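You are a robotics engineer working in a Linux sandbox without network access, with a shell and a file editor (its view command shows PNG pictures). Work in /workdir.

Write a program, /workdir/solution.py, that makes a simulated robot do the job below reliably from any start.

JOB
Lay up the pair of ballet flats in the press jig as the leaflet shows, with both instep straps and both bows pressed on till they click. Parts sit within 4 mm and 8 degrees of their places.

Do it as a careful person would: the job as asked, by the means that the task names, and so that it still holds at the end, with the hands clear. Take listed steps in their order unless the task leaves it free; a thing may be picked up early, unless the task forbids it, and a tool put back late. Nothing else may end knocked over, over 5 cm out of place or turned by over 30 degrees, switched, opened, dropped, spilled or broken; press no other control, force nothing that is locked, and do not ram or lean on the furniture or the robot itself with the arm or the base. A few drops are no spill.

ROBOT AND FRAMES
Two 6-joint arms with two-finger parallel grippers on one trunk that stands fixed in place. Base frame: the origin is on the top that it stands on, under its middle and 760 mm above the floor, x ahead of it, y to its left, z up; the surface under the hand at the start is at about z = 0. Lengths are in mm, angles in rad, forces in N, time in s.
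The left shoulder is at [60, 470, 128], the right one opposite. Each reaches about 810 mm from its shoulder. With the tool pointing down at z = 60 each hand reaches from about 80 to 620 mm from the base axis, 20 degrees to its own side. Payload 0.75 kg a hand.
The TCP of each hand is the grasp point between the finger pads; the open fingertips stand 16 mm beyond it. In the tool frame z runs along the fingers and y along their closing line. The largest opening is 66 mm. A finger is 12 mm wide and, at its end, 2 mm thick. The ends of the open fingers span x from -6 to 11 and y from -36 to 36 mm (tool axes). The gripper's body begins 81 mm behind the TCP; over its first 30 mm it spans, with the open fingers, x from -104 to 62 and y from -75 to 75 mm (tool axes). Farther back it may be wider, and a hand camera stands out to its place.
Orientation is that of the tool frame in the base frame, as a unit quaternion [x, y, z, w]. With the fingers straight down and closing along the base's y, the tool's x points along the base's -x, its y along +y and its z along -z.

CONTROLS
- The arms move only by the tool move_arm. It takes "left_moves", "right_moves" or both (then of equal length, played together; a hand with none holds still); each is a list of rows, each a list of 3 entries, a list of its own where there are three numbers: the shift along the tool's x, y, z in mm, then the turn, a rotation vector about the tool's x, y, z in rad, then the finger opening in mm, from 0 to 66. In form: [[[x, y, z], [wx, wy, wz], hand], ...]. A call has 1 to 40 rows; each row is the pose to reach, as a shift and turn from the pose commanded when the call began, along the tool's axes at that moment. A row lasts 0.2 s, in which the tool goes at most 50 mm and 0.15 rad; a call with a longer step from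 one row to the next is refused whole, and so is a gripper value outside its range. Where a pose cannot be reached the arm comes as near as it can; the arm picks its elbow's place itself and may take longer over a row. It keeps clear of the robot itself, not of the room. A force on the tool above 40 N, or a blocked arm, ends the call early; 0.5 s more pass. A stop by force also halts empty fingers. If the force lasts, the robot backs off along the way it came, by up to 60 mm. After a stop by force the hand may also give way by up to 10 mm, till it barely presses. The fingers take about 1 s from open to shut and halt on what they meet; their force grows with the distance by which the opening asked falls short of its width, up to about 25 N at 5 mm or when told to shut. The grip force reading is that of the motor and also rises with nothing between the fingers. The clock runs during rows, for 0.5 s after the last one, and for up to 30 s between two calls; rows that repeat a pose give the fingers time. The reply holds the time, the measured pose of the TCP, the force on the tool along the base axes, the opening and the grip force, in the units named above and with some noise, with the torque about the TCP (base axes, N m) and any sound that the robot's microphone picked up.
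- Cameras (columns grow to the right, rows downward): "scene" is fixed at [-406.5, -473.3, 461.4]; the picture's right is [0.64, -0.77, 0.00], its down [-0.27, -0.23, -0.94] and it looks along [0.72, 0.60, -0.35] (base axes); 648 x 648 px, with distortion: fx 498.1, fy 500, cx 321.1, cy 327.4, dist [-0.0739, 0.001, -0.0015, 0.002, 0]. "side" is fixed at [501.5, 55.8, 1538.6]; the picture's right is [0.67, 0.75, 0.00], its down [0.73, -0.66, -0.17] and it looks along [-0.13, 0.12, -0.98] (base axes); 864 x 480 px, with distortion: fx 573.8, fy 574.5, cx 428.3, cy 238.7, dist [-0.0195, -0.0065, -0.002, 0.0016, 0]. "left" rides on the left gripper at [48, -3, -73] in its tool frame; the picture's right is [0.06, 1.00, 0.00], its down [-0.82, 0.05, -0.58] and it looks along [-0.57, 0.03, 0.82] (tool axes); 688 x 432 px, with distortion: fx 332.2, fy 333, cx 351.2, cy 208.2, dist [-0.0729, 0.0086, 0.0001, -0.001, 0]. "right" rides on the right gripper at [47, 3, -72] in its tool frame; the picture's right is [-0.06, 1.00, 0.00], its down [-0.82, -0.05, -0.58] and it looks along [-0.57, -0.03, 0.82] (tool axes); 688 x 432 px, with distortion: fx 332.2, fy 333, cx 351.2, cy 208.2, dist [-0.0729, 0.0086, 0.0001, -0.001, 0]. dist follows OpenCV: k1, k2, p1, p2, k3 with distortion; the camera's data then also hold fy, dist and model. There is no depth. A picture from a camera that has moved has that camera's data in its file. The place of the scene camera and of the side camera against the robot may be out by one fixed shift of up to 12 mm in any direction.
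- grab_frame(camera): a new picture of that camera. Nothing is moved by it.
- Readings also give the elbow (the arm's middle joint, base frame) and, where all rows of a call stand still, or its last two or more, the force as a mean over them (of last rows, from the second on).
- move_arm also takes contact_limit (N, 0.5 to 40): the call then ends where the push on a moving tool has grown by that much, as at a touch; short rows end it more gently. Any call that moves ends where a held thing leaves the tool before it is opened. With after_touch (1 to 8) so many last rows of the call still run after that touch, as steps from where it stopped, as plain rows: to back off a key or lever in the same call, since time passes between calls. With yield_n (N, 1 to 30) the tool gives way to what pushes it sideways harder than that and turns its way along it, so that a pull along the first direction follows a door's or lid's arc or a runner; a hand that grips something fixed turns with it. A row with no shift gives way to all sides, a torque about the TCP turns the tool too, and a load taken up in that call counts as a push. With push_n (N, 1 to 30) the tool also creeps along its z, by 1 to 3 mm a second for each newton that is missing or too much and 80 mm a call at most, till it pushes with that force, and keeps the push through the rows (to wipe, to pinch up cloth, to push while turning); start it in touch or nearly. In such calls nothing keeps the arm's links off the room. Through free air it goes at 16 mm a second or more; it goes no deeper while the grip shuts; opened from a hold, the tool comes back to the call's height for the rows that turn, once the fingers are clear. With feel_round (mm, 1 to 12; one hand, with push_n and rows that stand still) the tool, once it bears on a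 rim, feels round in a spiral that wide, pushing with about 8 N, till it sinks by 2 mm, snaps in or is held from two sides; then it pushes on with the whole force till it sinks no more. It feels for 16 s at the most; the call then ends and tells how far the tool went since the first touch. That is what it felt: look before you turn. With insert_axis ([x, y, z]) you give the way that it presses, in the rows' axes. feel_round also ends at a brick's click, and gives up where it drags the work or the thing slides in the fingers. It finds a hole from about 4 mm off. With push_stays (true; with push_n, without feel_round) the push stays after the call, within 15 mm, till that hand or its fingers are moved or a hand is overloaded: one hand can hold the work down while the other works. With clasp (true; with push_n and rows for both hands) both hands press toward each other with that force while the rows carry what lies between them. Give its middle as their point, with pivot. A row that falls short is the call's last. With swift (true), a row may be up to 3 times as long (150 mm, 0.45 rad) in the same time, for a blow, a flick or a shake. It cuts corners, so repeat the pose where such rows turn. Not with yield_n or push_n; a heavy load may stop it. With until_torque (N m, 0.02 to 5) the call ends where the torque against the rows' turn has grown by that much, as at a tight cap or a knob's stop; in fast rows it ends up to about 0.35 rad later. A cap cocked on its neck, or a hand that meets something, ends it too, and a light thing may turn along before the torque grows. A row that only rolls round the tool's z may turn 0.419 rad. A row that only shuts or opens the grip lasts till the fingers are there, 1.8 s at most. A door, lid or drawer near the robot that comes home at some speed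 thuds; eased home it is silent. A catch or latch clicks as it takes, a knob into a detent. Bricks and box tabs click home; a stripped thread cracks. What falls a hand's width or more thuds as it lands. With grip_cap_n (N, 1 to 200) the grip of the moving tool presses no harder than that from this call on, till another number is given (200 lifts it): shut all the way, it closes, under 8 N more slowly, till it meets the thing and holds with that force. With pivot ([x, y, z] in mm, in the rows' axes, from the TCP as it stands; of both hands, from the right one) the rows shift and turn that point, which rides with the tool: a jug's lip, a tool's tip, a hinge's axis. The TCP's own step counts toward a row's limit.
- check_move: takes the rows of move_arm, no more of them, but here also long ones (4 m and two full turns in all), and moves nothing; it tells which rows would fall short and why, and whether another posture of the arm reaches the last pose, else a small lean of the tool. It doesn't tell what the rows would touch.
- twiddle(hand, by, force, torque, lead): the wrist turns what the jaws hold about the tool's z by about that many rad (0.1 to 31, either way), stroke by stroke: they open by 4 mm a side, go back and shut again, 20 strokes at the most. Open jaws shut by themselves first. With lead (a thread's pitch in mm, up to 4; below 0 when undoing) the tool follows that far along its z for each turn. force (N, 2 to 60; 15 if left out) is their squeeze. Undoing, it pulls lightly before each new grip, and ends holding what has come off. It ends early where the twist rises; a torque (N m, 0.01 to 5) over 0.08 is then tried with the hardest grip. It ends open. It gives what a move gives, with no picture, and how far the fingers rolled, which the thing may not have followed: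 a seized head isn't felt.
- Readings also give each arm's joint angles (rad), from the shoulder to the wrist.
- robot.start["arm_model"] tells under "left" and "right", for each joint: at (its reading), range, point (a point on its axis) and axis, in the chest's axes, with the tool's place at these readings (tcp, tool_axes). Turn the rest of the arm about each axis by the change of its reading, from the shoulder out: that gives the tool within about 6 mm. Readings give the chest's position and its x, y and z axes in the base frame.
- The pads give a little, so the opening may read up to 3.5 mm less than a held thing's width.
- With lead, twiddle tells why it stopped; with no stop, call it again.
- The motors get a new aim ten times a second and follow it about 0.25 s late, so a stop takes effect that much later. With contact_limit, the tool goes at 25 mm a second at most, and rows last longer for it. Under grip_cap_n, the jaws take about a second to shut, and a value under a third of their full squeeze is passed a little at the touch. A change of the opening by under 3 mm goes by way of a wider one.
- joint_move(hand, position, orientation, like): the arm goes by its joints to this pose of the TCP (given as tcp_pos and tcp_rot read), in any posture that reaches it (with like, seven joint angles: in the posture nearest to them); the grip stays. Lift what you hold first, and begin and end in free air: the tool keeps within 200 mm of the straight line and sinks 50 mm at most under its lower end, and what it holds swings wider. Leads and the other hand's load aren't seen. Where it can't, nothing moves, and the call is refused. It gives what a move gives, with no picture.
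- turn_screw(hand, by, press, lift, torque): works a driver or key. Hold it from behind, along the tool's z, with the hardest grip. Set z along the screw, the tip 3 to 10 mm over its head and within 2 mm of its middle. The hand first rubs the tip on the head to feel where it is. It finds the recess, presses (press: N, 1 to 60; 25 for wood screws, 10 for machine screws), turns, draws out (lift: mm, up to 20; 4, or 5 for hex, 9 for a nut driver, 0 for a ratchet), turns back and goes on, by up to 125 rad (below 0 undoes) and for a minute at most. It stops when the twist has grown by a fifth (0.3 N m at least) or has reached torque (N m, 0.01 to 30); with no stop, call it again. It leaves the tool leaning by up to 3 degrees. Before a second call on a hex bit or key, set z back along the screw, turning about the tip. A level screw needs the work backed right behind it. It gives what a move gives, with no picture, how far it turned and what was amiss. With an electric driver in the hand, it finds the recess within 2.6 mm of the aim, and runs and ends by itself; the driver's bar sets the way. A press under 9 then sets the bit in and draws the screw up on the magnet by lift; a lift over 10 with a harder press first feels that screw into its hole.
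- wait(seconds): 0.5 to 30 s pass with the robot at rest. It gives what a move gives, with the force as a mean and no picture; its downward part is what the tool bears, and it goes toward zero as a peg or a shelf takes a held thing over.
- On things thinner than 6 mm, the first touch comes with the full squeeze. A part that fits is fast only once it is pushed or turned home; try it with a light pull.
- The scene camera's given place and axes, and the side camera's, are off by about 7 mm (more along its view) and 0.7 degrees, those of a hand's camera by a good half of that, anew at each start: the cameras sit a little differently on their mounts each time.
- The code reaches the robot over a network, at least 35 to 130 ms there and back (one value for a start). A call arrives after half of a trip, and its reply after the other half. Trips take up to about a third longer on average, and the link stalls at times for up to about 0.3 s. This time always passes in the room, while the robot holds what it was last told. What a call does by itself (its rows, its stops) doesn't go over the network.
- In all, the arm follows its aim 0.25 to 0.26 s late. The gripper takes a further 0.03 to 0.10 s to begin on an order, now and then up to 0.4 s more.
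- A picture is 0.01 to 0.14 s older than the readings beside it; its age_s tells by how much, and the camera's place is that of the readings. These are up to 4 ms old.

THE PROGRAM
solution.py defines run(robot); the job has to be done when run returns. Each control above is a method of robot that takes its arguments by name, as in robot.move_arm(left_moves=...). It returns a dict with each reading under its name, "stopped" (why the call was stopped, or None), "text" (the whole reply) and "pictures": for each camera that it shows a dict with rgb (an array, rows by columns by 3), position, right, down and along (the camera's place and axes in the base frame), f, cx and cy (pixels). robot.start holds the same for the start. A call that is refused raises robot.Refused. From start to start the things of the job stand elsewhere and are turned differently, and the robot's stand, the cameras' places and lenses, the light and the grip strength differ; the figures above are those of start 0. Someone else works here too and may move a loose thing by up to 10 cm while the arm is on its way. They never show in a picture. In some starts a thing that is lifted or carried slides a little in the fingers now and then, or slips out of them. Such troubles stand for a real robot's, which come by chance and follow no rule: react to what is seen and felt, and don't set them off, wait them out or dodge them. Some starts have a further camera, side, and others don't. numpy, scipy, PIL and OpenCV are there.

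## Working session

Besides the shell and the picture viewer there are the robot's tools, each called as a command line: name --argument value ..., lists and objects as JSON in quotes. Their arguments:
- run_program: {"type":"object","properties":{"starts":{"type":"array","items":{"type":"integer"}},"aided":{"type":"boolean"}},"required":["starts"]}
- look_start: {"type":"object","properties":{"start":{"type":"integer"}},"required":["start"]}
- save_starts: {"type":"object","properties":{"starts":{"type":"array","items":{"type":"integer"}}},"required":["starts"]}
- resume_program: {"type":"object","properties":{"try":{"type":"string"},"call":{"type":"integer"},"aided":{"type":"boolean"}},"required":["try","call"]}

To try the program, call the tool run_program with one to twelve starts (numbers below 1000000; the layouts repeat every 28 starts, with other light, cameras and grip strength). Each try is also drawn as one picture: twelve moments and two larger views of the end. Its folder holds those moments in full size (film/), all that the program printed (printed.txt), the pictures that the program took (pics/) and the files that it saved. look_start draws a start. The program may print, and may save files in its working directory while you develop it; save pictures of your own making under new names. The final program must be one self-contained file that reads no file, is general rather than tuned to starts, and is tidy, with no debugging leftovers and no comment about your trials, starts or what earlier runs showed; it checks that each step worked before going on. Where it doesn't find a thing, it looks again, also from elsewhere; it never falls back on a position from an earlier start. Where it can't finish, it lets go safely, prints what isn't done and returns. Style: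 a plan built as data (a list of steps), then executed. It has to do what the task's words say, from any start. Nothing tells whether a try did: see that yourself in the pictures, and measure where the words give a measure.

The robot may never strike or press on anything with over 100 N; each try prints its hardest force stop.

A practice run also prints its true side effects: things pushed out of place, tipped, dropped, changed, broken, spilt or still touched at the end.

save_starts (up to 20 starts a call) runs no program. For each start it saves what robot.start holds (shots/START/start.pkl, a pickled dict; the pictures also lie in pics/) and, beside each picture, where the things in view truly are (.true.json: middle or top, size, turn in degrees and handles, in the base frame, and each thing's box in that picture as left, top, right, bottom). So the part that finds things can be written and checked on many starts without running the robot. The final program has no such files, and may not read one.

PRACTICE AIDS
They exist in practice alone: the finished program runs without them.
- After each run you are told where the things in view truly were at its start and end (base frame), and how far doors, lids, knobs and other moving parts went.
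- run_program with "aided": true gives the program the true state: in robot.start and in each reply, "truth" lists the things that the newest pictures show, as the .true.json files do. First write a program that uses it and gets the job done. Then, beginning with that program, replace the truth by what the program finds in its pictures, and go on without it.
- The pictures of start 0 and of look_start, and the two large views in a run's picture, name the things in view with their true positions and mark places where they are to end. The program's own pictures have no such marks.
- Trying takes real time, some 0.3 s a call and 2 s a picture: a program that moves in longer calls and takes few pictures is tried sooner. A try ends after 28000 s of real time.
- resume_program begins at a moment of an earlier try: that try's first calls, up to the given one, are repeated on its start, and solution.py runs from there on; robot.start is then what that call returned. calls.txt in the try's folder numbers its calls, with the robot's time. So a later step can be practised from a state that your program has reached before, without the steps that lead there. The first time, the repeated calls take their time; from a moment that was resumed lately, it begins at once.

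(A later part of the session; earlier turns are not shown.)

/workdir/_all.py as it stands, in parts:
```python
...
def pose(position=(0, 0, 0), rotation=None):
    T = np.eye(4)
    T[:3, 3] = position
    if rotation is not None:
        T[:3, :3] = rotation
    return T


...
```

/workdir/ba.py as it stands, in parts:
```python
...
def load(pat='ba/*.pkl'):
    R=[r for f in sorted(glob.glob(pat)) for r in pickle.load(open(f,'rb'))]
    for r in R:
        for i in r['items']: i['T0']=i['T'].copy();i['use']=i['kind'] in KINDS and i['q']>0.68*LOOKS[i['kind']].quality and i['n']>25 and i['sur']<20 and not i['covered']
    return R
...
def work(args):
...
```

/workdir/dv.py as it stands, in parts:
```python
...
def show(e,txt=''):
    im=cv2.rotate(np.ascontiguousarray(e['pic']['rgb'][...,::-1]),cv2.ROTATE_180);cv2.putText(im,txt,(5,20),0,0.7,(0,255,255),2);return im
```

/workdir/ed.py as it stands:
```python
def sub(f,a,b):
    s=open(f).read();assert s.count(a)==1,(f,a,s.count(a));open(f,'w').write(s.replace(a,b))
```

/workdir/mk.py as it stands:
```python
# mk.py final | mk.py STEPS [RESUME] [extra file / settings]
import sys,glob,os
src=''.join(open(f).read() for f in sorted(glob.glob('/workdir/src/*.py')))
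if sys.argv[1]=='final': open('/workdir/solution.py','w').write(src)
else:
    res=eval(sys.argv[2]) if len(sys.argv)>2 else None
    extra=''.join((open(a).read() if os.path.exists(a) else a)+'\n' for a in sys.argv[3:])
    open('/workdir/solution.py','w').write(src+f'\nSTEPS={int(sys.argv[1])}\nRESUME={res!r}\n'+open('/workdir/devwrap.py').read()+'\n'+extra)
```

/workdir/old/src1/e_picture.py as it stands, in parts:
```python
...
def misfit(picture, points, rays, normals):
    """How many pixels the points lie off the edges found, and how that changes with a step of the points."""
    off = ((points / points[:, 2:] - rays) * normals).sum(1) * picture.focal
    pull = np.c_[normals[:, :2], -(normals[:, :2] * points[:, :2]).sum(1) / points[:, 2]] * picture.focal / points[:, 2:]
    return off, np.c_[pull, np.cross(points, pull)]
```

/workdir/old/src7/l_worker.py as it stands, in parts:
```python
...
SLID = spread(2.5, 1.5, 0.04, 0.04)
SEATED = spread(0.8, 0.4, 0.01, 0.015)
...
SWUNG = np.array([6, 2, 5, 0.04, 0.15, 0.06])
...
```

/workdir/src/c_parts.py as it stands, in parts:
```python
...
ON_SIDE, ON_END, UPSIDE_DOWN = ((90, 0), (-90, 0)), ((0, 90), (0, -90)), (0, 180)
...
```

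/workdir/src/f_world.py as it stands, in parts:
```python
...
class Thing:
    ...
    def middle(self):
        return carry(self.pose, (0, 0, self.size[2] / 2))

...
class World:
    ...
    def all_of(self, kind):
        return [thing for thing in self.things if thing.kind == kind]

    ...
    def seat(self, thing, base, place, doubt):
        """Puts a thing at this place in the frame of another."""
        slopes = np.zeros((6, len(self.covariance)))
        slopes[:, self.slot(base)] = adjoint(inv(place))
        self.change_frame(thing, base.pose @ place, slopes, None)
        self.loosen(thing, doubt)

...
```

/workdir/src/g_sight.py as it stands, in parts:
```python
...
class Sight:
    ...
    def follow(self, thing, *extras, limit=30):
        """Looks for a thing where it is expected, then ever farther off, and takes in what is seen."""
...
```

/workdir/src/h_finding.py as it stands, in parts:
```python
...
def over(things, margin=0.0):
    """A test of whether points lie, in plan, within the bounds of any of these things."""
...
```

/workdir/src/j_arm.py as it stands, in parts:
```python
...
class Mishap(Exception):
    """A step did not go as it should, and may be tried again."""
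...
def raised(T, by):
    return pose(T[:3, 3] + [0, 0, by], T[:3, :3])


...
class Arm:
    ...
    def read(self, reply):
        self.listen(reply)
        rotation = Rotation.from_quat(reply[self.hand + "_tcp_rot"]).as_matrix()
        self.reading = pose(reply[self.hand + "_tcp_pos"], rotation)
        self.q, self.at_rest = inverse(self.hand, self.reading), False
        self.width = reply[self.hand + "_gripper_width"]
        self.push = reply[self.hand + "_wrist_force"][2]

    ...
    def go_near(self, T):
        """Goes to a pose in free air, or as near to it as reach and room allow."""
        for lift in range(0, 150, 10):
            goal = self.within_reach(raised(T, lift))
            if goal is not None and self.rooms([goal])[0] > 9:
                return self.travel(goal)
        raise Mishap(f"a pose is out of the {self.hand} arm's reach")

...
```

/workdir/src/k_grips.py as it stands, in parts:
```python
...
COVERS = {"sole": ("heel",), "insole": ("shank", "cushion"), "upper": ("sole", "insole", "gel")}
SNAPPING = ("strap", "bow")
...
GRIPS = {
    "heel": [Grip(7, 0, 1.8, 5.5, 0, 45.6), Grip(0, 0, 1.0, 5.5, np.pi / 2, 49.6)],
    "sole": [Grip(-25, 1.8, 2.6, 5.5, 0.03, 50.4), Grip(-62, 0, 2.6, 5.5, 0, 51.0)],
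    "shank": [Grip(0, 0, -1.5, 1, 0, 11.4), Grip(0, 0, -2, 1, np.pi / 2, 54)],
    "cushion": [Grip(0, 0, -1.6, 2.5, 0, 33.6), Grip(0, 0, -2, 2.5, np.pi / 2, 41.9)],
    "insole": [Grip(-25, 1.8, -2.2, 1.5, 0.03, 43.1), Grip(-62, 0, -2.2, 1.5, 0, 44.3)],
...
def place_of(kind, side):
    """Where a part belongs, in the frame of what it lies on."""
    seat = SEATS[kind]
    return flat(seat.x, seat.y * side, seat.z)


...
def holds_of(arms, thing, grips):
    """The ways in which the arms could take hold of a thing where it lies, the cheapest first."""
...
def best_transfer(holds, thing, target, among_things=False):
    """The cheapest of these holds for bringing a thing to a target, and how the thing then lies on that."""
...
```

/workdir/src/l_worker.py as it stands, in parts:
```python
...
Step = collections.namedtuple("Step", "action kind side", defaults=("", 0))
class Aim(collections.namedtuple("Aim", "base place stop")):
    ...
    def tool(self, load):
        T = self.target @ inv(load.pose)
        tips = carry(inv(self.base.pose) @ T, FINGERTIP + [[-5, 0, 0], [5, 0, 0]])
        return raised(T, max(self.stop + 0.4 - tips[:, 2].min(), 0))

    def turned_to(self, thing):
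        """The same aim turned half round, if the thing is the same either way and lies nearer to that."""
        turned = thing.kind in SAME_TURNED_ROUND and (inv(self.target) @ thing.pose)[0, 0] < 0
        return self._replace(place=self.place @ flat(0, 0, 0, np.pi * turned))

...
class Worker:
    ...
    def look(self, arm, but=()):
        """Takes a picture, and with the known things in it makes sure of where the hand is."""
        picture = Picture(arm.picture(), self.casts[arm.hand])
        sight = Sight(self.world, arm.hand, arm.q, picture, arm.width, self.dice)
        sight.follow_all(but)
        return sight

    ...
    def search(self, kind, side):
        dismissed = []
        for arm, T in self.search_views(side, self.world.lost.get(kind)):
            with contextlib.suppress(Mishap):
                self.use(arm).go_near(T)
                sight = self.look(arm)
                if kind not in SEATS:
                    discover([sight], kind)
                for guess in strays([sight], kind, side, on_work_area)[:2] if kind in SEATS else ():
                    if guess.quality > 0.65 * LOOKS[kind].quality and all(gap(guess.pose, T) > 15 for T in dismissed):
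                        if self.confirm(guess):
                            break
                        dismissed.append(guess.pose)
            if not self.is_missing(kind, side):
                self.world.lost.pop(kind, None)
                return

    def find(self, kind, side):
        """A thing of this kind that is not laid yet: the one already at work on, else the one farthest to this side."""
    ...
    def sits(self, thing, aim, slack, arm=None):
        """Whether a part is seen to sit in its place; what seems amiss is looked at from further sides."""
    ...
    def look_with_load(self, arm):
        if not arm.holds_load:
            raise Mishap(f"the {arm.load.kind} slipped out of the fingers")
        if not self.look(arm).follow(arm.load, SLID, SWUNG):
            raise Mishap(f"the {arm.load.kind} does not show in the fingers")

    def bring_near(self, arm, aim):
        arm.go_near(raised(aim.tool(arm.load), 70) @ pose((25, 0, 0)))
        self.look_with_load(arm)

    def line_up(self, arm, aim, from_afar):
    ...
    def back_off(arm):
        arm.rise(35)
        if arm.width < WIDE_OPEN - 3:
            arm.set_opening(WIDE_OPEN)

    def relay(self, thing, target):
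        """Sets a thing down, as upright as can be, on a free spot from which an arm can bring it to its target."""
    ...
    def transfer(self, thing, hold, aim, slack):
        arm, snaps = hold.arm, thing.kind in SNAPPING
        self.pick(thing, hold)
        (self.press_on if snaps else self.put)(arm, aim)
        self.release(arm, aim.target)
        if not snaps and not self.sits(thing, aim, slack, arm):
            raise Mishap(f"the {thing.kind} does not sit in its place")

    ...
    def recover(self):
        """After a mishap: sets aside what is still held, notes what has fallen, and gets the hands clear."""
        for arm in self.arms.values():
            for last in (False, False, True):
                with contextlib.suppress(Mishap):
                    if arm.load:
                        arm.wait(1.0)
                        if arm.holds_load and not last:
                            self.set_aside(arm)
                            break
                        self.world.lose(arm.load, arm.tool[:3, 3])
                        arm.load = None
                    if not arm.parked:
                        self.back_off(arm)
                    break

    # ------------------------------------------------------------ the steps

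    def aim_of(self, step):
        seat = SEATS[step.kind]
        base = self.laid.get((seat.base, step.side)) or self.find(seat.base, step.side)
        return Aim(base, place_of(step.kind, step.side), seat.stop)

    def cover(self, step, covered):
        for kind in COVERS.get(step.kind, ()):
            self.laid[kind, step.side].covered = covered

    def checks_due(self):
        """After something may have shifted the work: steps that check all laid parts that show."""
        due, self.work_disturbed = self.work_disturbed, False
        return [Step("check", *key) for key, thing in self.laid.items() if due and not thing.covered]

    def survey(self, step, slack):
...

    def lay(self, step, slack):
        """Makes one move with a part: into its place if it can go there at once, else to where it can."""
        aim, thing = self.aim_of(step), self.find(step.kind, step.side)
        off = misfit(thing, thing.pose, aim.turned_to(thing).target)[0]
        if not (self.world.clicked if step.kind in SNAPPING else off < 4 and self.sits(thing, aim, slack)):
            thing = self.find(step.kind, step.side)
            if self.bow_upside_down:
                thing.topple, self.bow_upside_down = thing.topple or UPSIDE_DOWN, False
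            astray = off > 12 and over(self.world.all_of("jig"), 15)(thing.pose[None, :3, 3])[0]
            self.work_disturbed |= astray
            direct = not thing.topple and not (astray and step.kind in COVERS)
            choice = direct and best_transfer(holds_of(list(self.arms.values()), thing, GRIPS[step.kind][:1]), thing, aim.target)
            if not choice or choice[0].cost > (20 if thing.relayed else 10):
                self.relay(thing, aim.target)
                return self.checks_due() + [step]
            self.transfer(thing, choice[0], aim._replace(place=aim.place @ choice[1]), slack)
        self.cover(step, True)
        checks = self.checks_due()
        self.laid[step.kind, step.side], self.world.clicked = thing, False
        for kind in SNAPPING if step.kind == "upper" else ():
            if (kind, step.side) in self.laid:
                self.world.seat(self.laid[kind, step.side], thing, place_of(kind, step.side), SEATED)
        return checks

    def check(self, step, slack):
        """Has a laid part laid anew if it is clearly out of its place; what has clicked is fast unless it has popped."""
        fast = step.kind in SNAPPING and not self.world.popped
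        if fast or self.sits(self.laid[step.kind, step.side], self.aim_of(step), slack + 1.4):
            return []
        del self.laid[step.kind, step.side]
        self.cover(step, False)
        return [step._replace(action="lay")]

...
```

```bash
cd /workdir && python3 - <<'E'
from ed import sub
f='src/l_worker.py'
sub(f,'''        if not self.look(arm).follow(arm.load, SLID, SWUNG):
            raise Mishap(f"the {arm.load.kind} does not show in the fingers")

    def bring_near(self, arm, aim):
        arm.go_near(raised(aim.tool(arm.load), 70) @ pose((25, 0, 0)))
        self.look_with_load(arm)
''','''        sight = self.look(arm)
        if not sight.follow(arm.load, SLID, SWUNG):
            raise Mishap(f"the {arm.load.kind} does not show in the fingers")
        return sight

    def bring_near(self, arm, aim):
        arm.go_near(raised(aim.tool(arm.load), 70) @ pose((25, 0, 0)))
        fit = self.look_with_load(arm).fits.get(aim.base)
        if fit and fit.count > 50 and fit.quality < 0.3:
            self.work_disturbed = True
            raise Mishap(f"the {aim.base.kind} is not where it was")
''')
s=open(f).read()
a=s.index('    def lay(self, step, slack):'); b=s.index('    def check(self, step, slack):')
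s=s[:a]+'''    def lay(self, step, slack):
        """Makes one move with a part: into its place if it can go there at once, else to where it can."""
        aim, thing = self.aim_of(step), self.find(step.kind, step.side)
        off = misfit(thing, thing.pose, aim.turned_to(thing).target)[0]
        if self.world.clicked if step.kind in SNAPPING else off < 4 and self.sits(thing, aim, slack):
            return self.note_laid(step, thing)
        thing = self.find(step.kind, step.side)
        on_work = over(self.world.all_of("jig"), 15)(thing.middle[None])[0]
        if self.work_disturbed and not on_work:
            return self.checks_due() + [step]
        if self.bow_upside_down:
            thing.topple, self.bow_upside_down = thing.topple or UPSIDE_DOWN, False
        self.work_disturbed |= on_work and off > 12
        direct = not thing.topple and not (self.work_disturbed and step.kind in COVERS)
        choice = direct and best_transfer(holds_of(list(self.arms.values()), thing, GRIPS[step.kind][:1]), thing, aim.target)
        if not choice or choice[0].cost > (20 if thing.relayed else 10):
            self.relay(thing, aim.target)
            return [step]
        self.transfer(thing, choice[0], aim._replace(place=aim.place @ choice[1]), slack)
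        return self.note_laid(step, thing)

'''+s[b:]
open(f,'w').write(s)
sub(f,'''    def checks_due(self):
        """After something may have shifted the work: steps that check all laid parts that show."""
        due, self.work_disturbed = self.work_disturbed, False
        return [Step("check", *key) for key, thing in self.laid.items() if due and not thing.covered]
''','''    def note_laid(self, step, thing):
        self.cover(step, True)
        self.laid[step.kind, step.side], self.world.clicked = thing, False
        for kind in SNAPPING if step.kind == "upper" else ():
            if (kind, step.side) in self.laid:
                self.world.seat(self.laid[kind, step.side], thing, place_of(kind, step.side), SEATED)
        return []

    def checks_due(self):
        """Steps that check all laid parts that show, for when something may have shifted the work."""
        self.work_disturbed = False
        return [Step("check", *key) for key, thing in self.laid.items() if not thing.covered]
''')
sub(f,'''                    if not arm.parked:
                        self.back_off(arm)
                    break
''','''                    if not arm.parked:
                        self.back_off(arm)
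                    break
        self.work_disturbed |= self.world.clicked
''')
E
python3 mk.py 18 None && python3 -c "import solution" && cat src/e_picture.py | sed -n 1,280p; df -h /workdir | tail -1; ls runs | tail -30
```

```text
# ---------------------------------------------------------------- pictures and their edges

# The outline of the finger on the tool's +y side as its camera sees it, with the gripper shut, and what it hides.
FINGER_OUTLINE = np.array([(-25.9, 6.65, -50), (-2.04, -0.13, 15.23), (7.99, 0.17, 16.18), (16.46, 22.22, -29)])
FINGER_COVER = (np.vstack([(-29.6, 7.7, -60), FINGER_OUTLINE[1:], (-26, 60, -50)]),
                np.array([(24.7, 5, -45.3), (24.7, 120, -45.3), (-26, 120, -56), (-26, 6, -56)]))


def finger_points(points, opening):
    points = points + [0, opening / 2, 0]
    return points, points * [1, -1, 1]


def given_pose(data):
    axes = Rotation.from_matrix(np.array([data["right"], data["down"], data["along"]]).T)
    return pose(data["position"], axes.as_matrix())


class Picture:
    """A hand camera's picture, balanced so that the bench is a plain grey."""

    def __init__(self, data, cast=None):
        self.matrix = np.array([[data["f"], 0, data["cx"]], [0, data.get("fy", data["f"]), data["cy"]], [0, 0, 1]])
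        self.dist = np.array(data.get("dist", np.zeros(5)), float)
        self.focal = data["f"]
        self.size = np.array(data["rgb"].shape[1::-1])
        self.bench = self.bench_colour(data["rgb"])
        cast = self.bench if cast is None else cast
        self.rgb = np.asarray(data["rgb"], np.float32) * np.float32(cast.mean() / cast)
        self.clear = np.ones(self.rgb.shape[:2], np.uint8)

    @staticmethod
    def bench_colour(rgb):
        pixels = rgb[:rgb.shape[0] * 2 // 3:4, ::4].reshape(-1, 3).astype(float)
        plain = (np.abs(tint(pixels)) < 0.22).all(1) & (pixels.min(1) > 70) & (pixels.max(1) < 250)
        return np.median(pixels[plain], 0) if plain.sum() > 50 else np.full(3, 150.0)

    def hide_fingers(self, mount, opening):
        for corners in FINGER_COVER:
            border = np.linspace(corners, np.roll(corners, -1, 0), 12, axis=1).reshape(-1, 3)
            for points in finger_points(border, opening):
                cv2.fillPoly(self.clear, [self.pixels(carry(inv(mount), points)).round().astype(np.int32)], 0)
        self.clear = cv2.erode(self.clear, np.ones((7, 7)), borderValue=0)

    def pixels(self, points):
        """Where points, given in the camera's frame, show."""
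        depth = np.maximum(points[..., 2], 1e-3)
        x, y = np.clip(points[..., 0] / depth, -1.6, 1.6), np.clip(points[..., 1] / depth, -1.6, 1.6)
        k1, k2, p1, p2, k3 = self.dist.tolist()
        (fx, _, cx), (_, fy, cy), _ = self.matrix.tolist()
        r2 = x * x + y * y
        radial = 1 + r2 * (k1 + r2 * (k2 + r2 * k3)) + 2 * (p1 * y + p2 * x)
        return np.stack([(x * radial + p2 * r2) * fx + cx, (y * radial + p1 * r2) * fy + cy], -1)

    def rays(self, pixels):
        xy = cv2.undistortPoints(np.asarray(pixels, float).reshape(-1, 1, 2), self.matrix, self.dist)[:, 0]
        return np.c_[xy, np.ones(len(xy))]

    def sample(self, layer, points, method=cv2.INTER_NEAREST):
        """The values of a layer of the picture at these points; 0 outside of it."""
        shape = points.shape[:-1]
        if not points.size:
            return np.zeros(shape + layer.shape[2:], layer.dtype)
        uv = self.pixels(points).astype(np.float32).reshape(shape[0], -1, 2)
        return cv2.remap(layer, uv, None, method).reshape(shape + layer.shape[2:])

    def shows(self, points):
        return self.sample(self.clear, points) > 0

    def colours(self, points):
        return self.sample(self.rgb, points, cv2.INTER_LINEAR)

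    def layer(self, material):
        """From 0 to 1: how much each pixel looks like the material."""
        number, rgb = MATERIAL_NUMBER[material], cv2.blur(self.rgb, (2, 2))
        levels = np.linspace(-1.5, 1.5, 301)
        table = np.float32(likeness(np.stack(np.meshgrid(levels, levels), -1), number, 0.45))
        alike = cv2.remap(table, (tint(rgb) + 1.5) * 100, None, cv2.INTER_NEAREST)
        brightness, slack = MATERIALS[material][3:]
        off = (np.log((rgb[..., 0] + rgb[..., 1] + rgb[..., 2] + 24) / float(self.bench.sum() + 24)) - brightness) / slack
        return np.minimum(1.6 * alike * np.exp(-0.125 * (off * off) ** 2), 1) * self.clear


def tint(rgb):
    """Red and blue against green, as logarithms: nearly the same in light and shade."""
    return np.log((rgb[..., ::2] + 8) / (rgb[..., 1:2] + 8))


def likeness(tints, materials, slack=1.0):
    """From 0 to 1: how well tints fit the materials with these numbers."""
    centre, spread = MATERIAL_TABLE[materials, :2], slack * MATERIAL_TABLE[materials, 2:3]
    hue = unit(centre)
    off = tints - centre
    along = (off * hue).sum(-1, keepdims=True)
    looser = spread + 0.3 * slack * np.linalg.norm(centre, axis=-1, keepdims=True)
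    return np.exp(-0.5 * ((((off - along * hue) / spread) ** 2).sum(-1) + ((along / looser) ** 2)[..., 0]))


def cast_rays(pieces, rays):
    """The depth and the material that each ray meets first among meshes, each given with its points in view."""
    depth, material = np.full(len(rays), np.inf), np.full(len(rays), MATERIAL_NUMBER["bench"])
    for mesh, points in pieces:
        xy = points[:, :2] / np.maximum(points[:, 2:], 1e-3)
        near = np.flatnonzero(((rays[:, :2] >= xy.min(0)) & (rays[:, :2] <= xy.max(0))).all(1))
        if not len(near):
            continue
        a, b, c = points[mesh.faces].transpose(1, 0, 2)
        sides = np.stack([np.cross(a, b), np.cross(b, c), np.cross(c, a)])
        volume = (sides[0] * c).sum(1)
        shares = np.float32(rays[near]) @ np.float32(sides * np.sign(volume)[:, None]).transpose(0, 2, 1)
        ray, face = np.nonzero(shares.min(0) > 0)
        reach = np.abs(volume[face]) / shares[:, ray, face].sum(0)
        order = np.argsort(-reach)
        order = order[reach[order] < depth[near[ray[order]]]]
        depth[near[ray[order]]] = reach[order]
        material[near[ray[order]]] = np.where(volume[face[order]] < 0, MATERIAL_NUMBER[mesh.material], MATERIAL_NUMBER[mesh.back])
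    return depth, material


def pieces_of(meshes, T):
    return [(mesh, carry(T, mesh.points)) for mesh in meshes]


class Marks:
    """Points on a thing's outlines, in its own frame, with the materials inside and outside of each."""

    def __init__(self, points, tangents, inner, outer):
        self.points, self.tangents, self.inner, self.outer = points, tangents, inner, outer

    @classmethod
    def in_sight(cls, picture, meshes, T, others, most=260):
        """The marks of meshes at the pose T in the camera's frame that neither they nor the other pieces hide."""
        own, rows = pieces_of(meshes, T), []
        for mesh, points in (piece for piece in own if piece[0].marks):
            a, b, c = points[mesh.faces].transpose(1, 0, 2)
            facing = ((np.cross(a, b) * c).sum(1) < 0)[mesh.edge_faces]
            outline = (facing[:, 0] != facing[:, 1]) | (mesh.edge_faces[:, 0] == mesh.edge_faces[:, 1])
            edges = outline & (points[mesh.edges][..., 2] > 10).all(1)
            rows.append(points[np.c_[mesh.edges, mesh.edge_third][edges]])
        start, end, third = np.vstack(rows).transpose(1, 0, 2)
        lengths = np.linalg.norm(end / end[:, 2:] - start / start[:, 2:], axis=1) * picture.focal
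        total = np.r_[0, np.cumsum(np.minimum(lengths, 600))]
        stations = np.arange(1.0, total[-1], np.clip(total[-1] / most, 2.5, 8))
        k = np.searchsorted(total, stations, side="right") - 1
        points = start[k] + ((stations - total[k]) / np.diff(total)[k])[:, None] * (end - start)[k]
        shown = picture.shows(points)
        points, k = points[shown], k[shown]
        tangents = unit(end - start)[k]
        tangents *= np.where((np.cross(points, tangents) * third[k]).sum(1) > 0, -1, 1)[:, None]
        rays, normals = rays_and_normals(points, tangents)
        depth, material = cast_rays(own + others, np.vstack([rays + normals * k / picture.focal for k in (-0.05, -1.5, 1.5)]))
        depth, material = depth.reshape(3, -1), material.reshape(3, -1)
        keep = (depth[0] > points[:, 2] - 2.0) & (material[1] != material[2])
        keep &= np.isin(material[1], [MATERIAL_NUMBER[mesh.material] for mesh in meshes])
        keep &= (material[2] != MATERIAL_NUMBER["lining"]) | (material[1] != MATERIAL_NUMBER["pink"])
        return cls(carry(inv(T), points[keep]), tangents[keep] @ T[:3, :3], material[1, keep], material[2, keep])

    @classmethod
    def of_fingers(cls, opening):
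        shares = (np.linspace(0.1, 0.97, 30), np.linspace(0.15, 0.85, 8), np.linspace(0.03, 0.75, 24))
        sides = np.diff(FINGER_OUTLINE, axis=0)
        points = np.vstack([corner + share[:, None] * side for corner, side, share in zip(FINGER_OUTLINE, sides, shares)])
        tangents = np.repeat(unit(sides), [len(share) for share in shares], axis=0)
        count = 2 * len(points)
        return cls(np.vstack(finger_points(points, opening)), np.vstack([-tangents, tangents * [1, -1, 1]]),
                   np.full(count, MATERIAL_NUMBER["finger"]), np.full(count, MATERIAL_NUMBER["bench"]))

    def slopes(self, picture, T):
        """By how many pixels each mark moves outwards for a step of the thing in its own frame."""
        points = carry(T, self.points)
        _, normals = rays_and_normals(points, self.tangents @ T[:3, :3].T)
        pull = np.c_[normals[:, :2], -(normals * points).sum(1) / points[:, 2]] * picture.focal / points[:, 2:] @ T[:3, :3]
        return np.c_[pull, np.cross(self.points, pull)]

    def strengths(self, picture, T, reach):
        """How much each pixel across the marks looks like their edge, and where exactly such an edge would lie."""
        rays, normals = rays_and_normals(carry(T, self.points), self.tangents @ T[:3, :3].T)
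        along = np.c_[-normals[:, 1], normals[:, 0], normals[:, 2]] / picture.focal
        line = rays[:, None] + normals[:, None] * np.arange(-reach - 3, reach + 4)[None, :, None] / picture.focal
        profile = sum(picture.colours(line + along[:, None] * k) for k in (-1.2, 0, 1.2)) / 3
        slope = (profile[:, 2:] - profile[:, :-2]) / 2
        size, tints = np.linalg.norm(slope, axis=2), tint(profile)
        own, distinct = likeness(tints, self.inner[:, None]), 1 - likeness(MATERIAL_TABLE[self.outer, :2], self.inner)[:, None]
        fit = (0.15 + own[:, 1:-5]) * (0.5 + likeness(tints[:, 5:-1], self.outer[:, None])) / 1.72
        fit *= 1 - 0.85 * distinct ** 2 * own[:, 6:]
        brighter = (MATERIAL_TABLE[self.outer, 3] - MATERIAL_TABLE[self.inner, 3])[:, None]
        fit *= np.where((np.abs(brighter) > 0.33) & (slope[:, 2:-2].sum(2) * brighter < 0), 0.15 + 0.7 * distinct ** 4, 1.0)
        low, middle, high = size[:, 1:-3], size[:, 2:-2], size[:, 3:-1]
        fit *= (middle >= low) & (middle > high) & (middle > 2.5) & picture.shows(line[:, 3:-3])
        offsets = np.arange(-reach, reach + 1) + 0.5 * (low - high) / np.minimum(low - 2 * middle + high, -1e-6)
        return np.minimum(fit * middle / (middle + 12) / 0.35, 1.5), offsets

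    def edges(self, picture, T, reach):
        """For each mark how many pixels outwards its likeliest edge lies, and a weight from 0 to 1."""
        strength, offsets = self.strengths(picture, T, reach)
        best = (strength * np.exp(-0.5 * (np.arange(-reach, reach + 1) / (0.8 * reach)) ** 2)).argmax(1)
        index = np.arange(len(best))
        weight = np.minimum(strength[index, best], 1)
        return np.where(weight > 0, offsets[index, best], 0), weight


def rays_and_normals(points, tangents):
    return points / points[:, 2:], np.c_[unit(np.cross(points, tangents)[:, :2]), np.zeros(len(points))]


def settle_on_edges(slopes, offsets, weights, prior, before, softness):
    """The step that lays marks on their edges, given the step already taken from a prior; and the marks' weights."""
    step = np.zeros(6)
    for _ in range(4):
        robust = weights / (1 + ((offsets - slopes @ step) / softness) ** 2) ** 2
        step = np.linalg.solve(slopes.T @ (slopes * robust[:, None]) + prior, slopes.T @ (robust * offsets) - prior @ before)
        softness = max(0.8 * softness, 1.0)
    return step, robust


def fit_mount(views, mount):
    """Where the camera truly sits in the tool's frame, from pictures of the fingers at several openings."""
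    T, first = inv(mount), mount
    prior = np.diag(np.repeat([5.0, 0.012], 3) ** -2.0) * 0.2
    for reach in (40, 25, 12, 6, 3, 3):
        parts = [(marks.slopes(picture, T), *marks.edges(picture, T, reach)) for picture, marks in views]
        slopes, offsets, weights = (np.concatenate(part) for part in zip(*parts))
        step, _ = settle_on_edges(slopes, offsets, weights, prior, pose_step(first @ T), reach)
        T = T @ step_pose(step)
    return inv(T)


class Fit:
    """A thing's pose in a picture, found by its edges near an expected pose that has the given covariance."""

    def __init__(self, picture, meshes, expected, covariance, others, dice):
        self.pose, self.quality, self.count = expected, 0.0, 0
        prior = np.linalg.inv(covariance)
        marks = Marks.in_sight(picture, meshes, expected, others)
        if len(marks.points) < 12:
            return
        slopes = marks.slopes(picture, expected)
        doubt = np.sqrt(np.percentile(((slopes @ covariance) * slopes).sum(1), 90))
        if doubt > 1.0:
            self.pose = expected @ step_pose(self.search(picture, marks, slopes, covariance, doubt, dice))
        for reach, anew in ((4, doubt > 1.0), (3, doubt > 4.0), (2, False)):
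            if anew:
                marks = Marks.in_sight(picture, meshes, self.pose, others)
                if len(marks.points) < 12:
                    return
            slopes, (offsets, weights) = marks.slopes(picture, self.pose), marks.edges(picture, self.pose, reach)
            step, robust = settle_on_edges(slopes, offsets, weights, prior, pose_step(inv(expected) @ self.pose), 0.6 * reach)
            self.pose = self.pose @ step_pose(step)
        left = offsets - slopes @ step
        self.marks, self.count = marks, len(left)
        slack = np.hypot(0.85, 0.18 * picture.focal / carry(self.pose, marks.points)[:, 2])
        self.quality = np.mean(np.minimum(weights / 0.4, 1) * np.exp(-0.5 * (left / slack) ** 2))
        self.information = slopes.T @ (slopes * robust[:, None])
        self.pull = slopes.T @ (robust * left)

    def search(self, picture, marks, slopes, covariance, doubt, dice):
        """The best of many steps, drawn ever closer round the best ones so far."""
        reach = int(min(3 * doubt + 3, 60))
        strength = np.float32(marks.strengths(picture, self.pose, reach)[0])
        every = max(len(slopes) // 120, 1)
        strength, scaled = strength[::every], slopes[::every] @ np.linalg.cholesky(covariance)
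        rows, best, blur = np.arange(len(scaled)), np.zeros((1, 6)), max(doubt / 3, 1.0)
        for turn in range(4 + int(np.log2(blur) * 2)):
            layer = gaussian_filter1d(maximum_filter1d(strength, 2 * int(blur / 2) + 1, axis=1), blur, axis=1, mode="constant")
            layer /= np.percentile(layer.max(1), 75) + 1e-6
            shape = np.linalg.inv(np.eye(6) + (turn > 0) * scaled.T @ scaled / len(scaled) / blur ** 2 / 2)
            tries = best[dice.integers(len(best), size=900)] + dice.normal(size=(900, 6)) @ np.linalg.cholesky(shape).T
            tries[:len(best)] = best
            place = np.clip(np.rint(tries @ scaled.T).astype(int) + reach, 0, 2 * reach)
            score = layer[rows, place].mean(1) - 0.004 * (tries ** 2).sum(1)
            best, blur = tries[np.argsort(-score)[:max(40 >> turn, 6)]], max(0.65 * blur, 0.8)
        return np.linalg.cholesky(covariance) @ best[0]
/dev/vda        252G  6.1G   76G   8% /
019_start41
020_start46
020_start47
020_start48
020_start49
020_start50
020_start51
020_start52
020_start53
021_start46
022_start54
022_start55
022_start56
022_start57
022_start58
022_start59
022_start60
022_start61
022_start62
022_start63
023_start64
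023_start65
023_start66
023_start67
023_start68
023_start69
023_start70
023_start71
023_start72
023_start73
```

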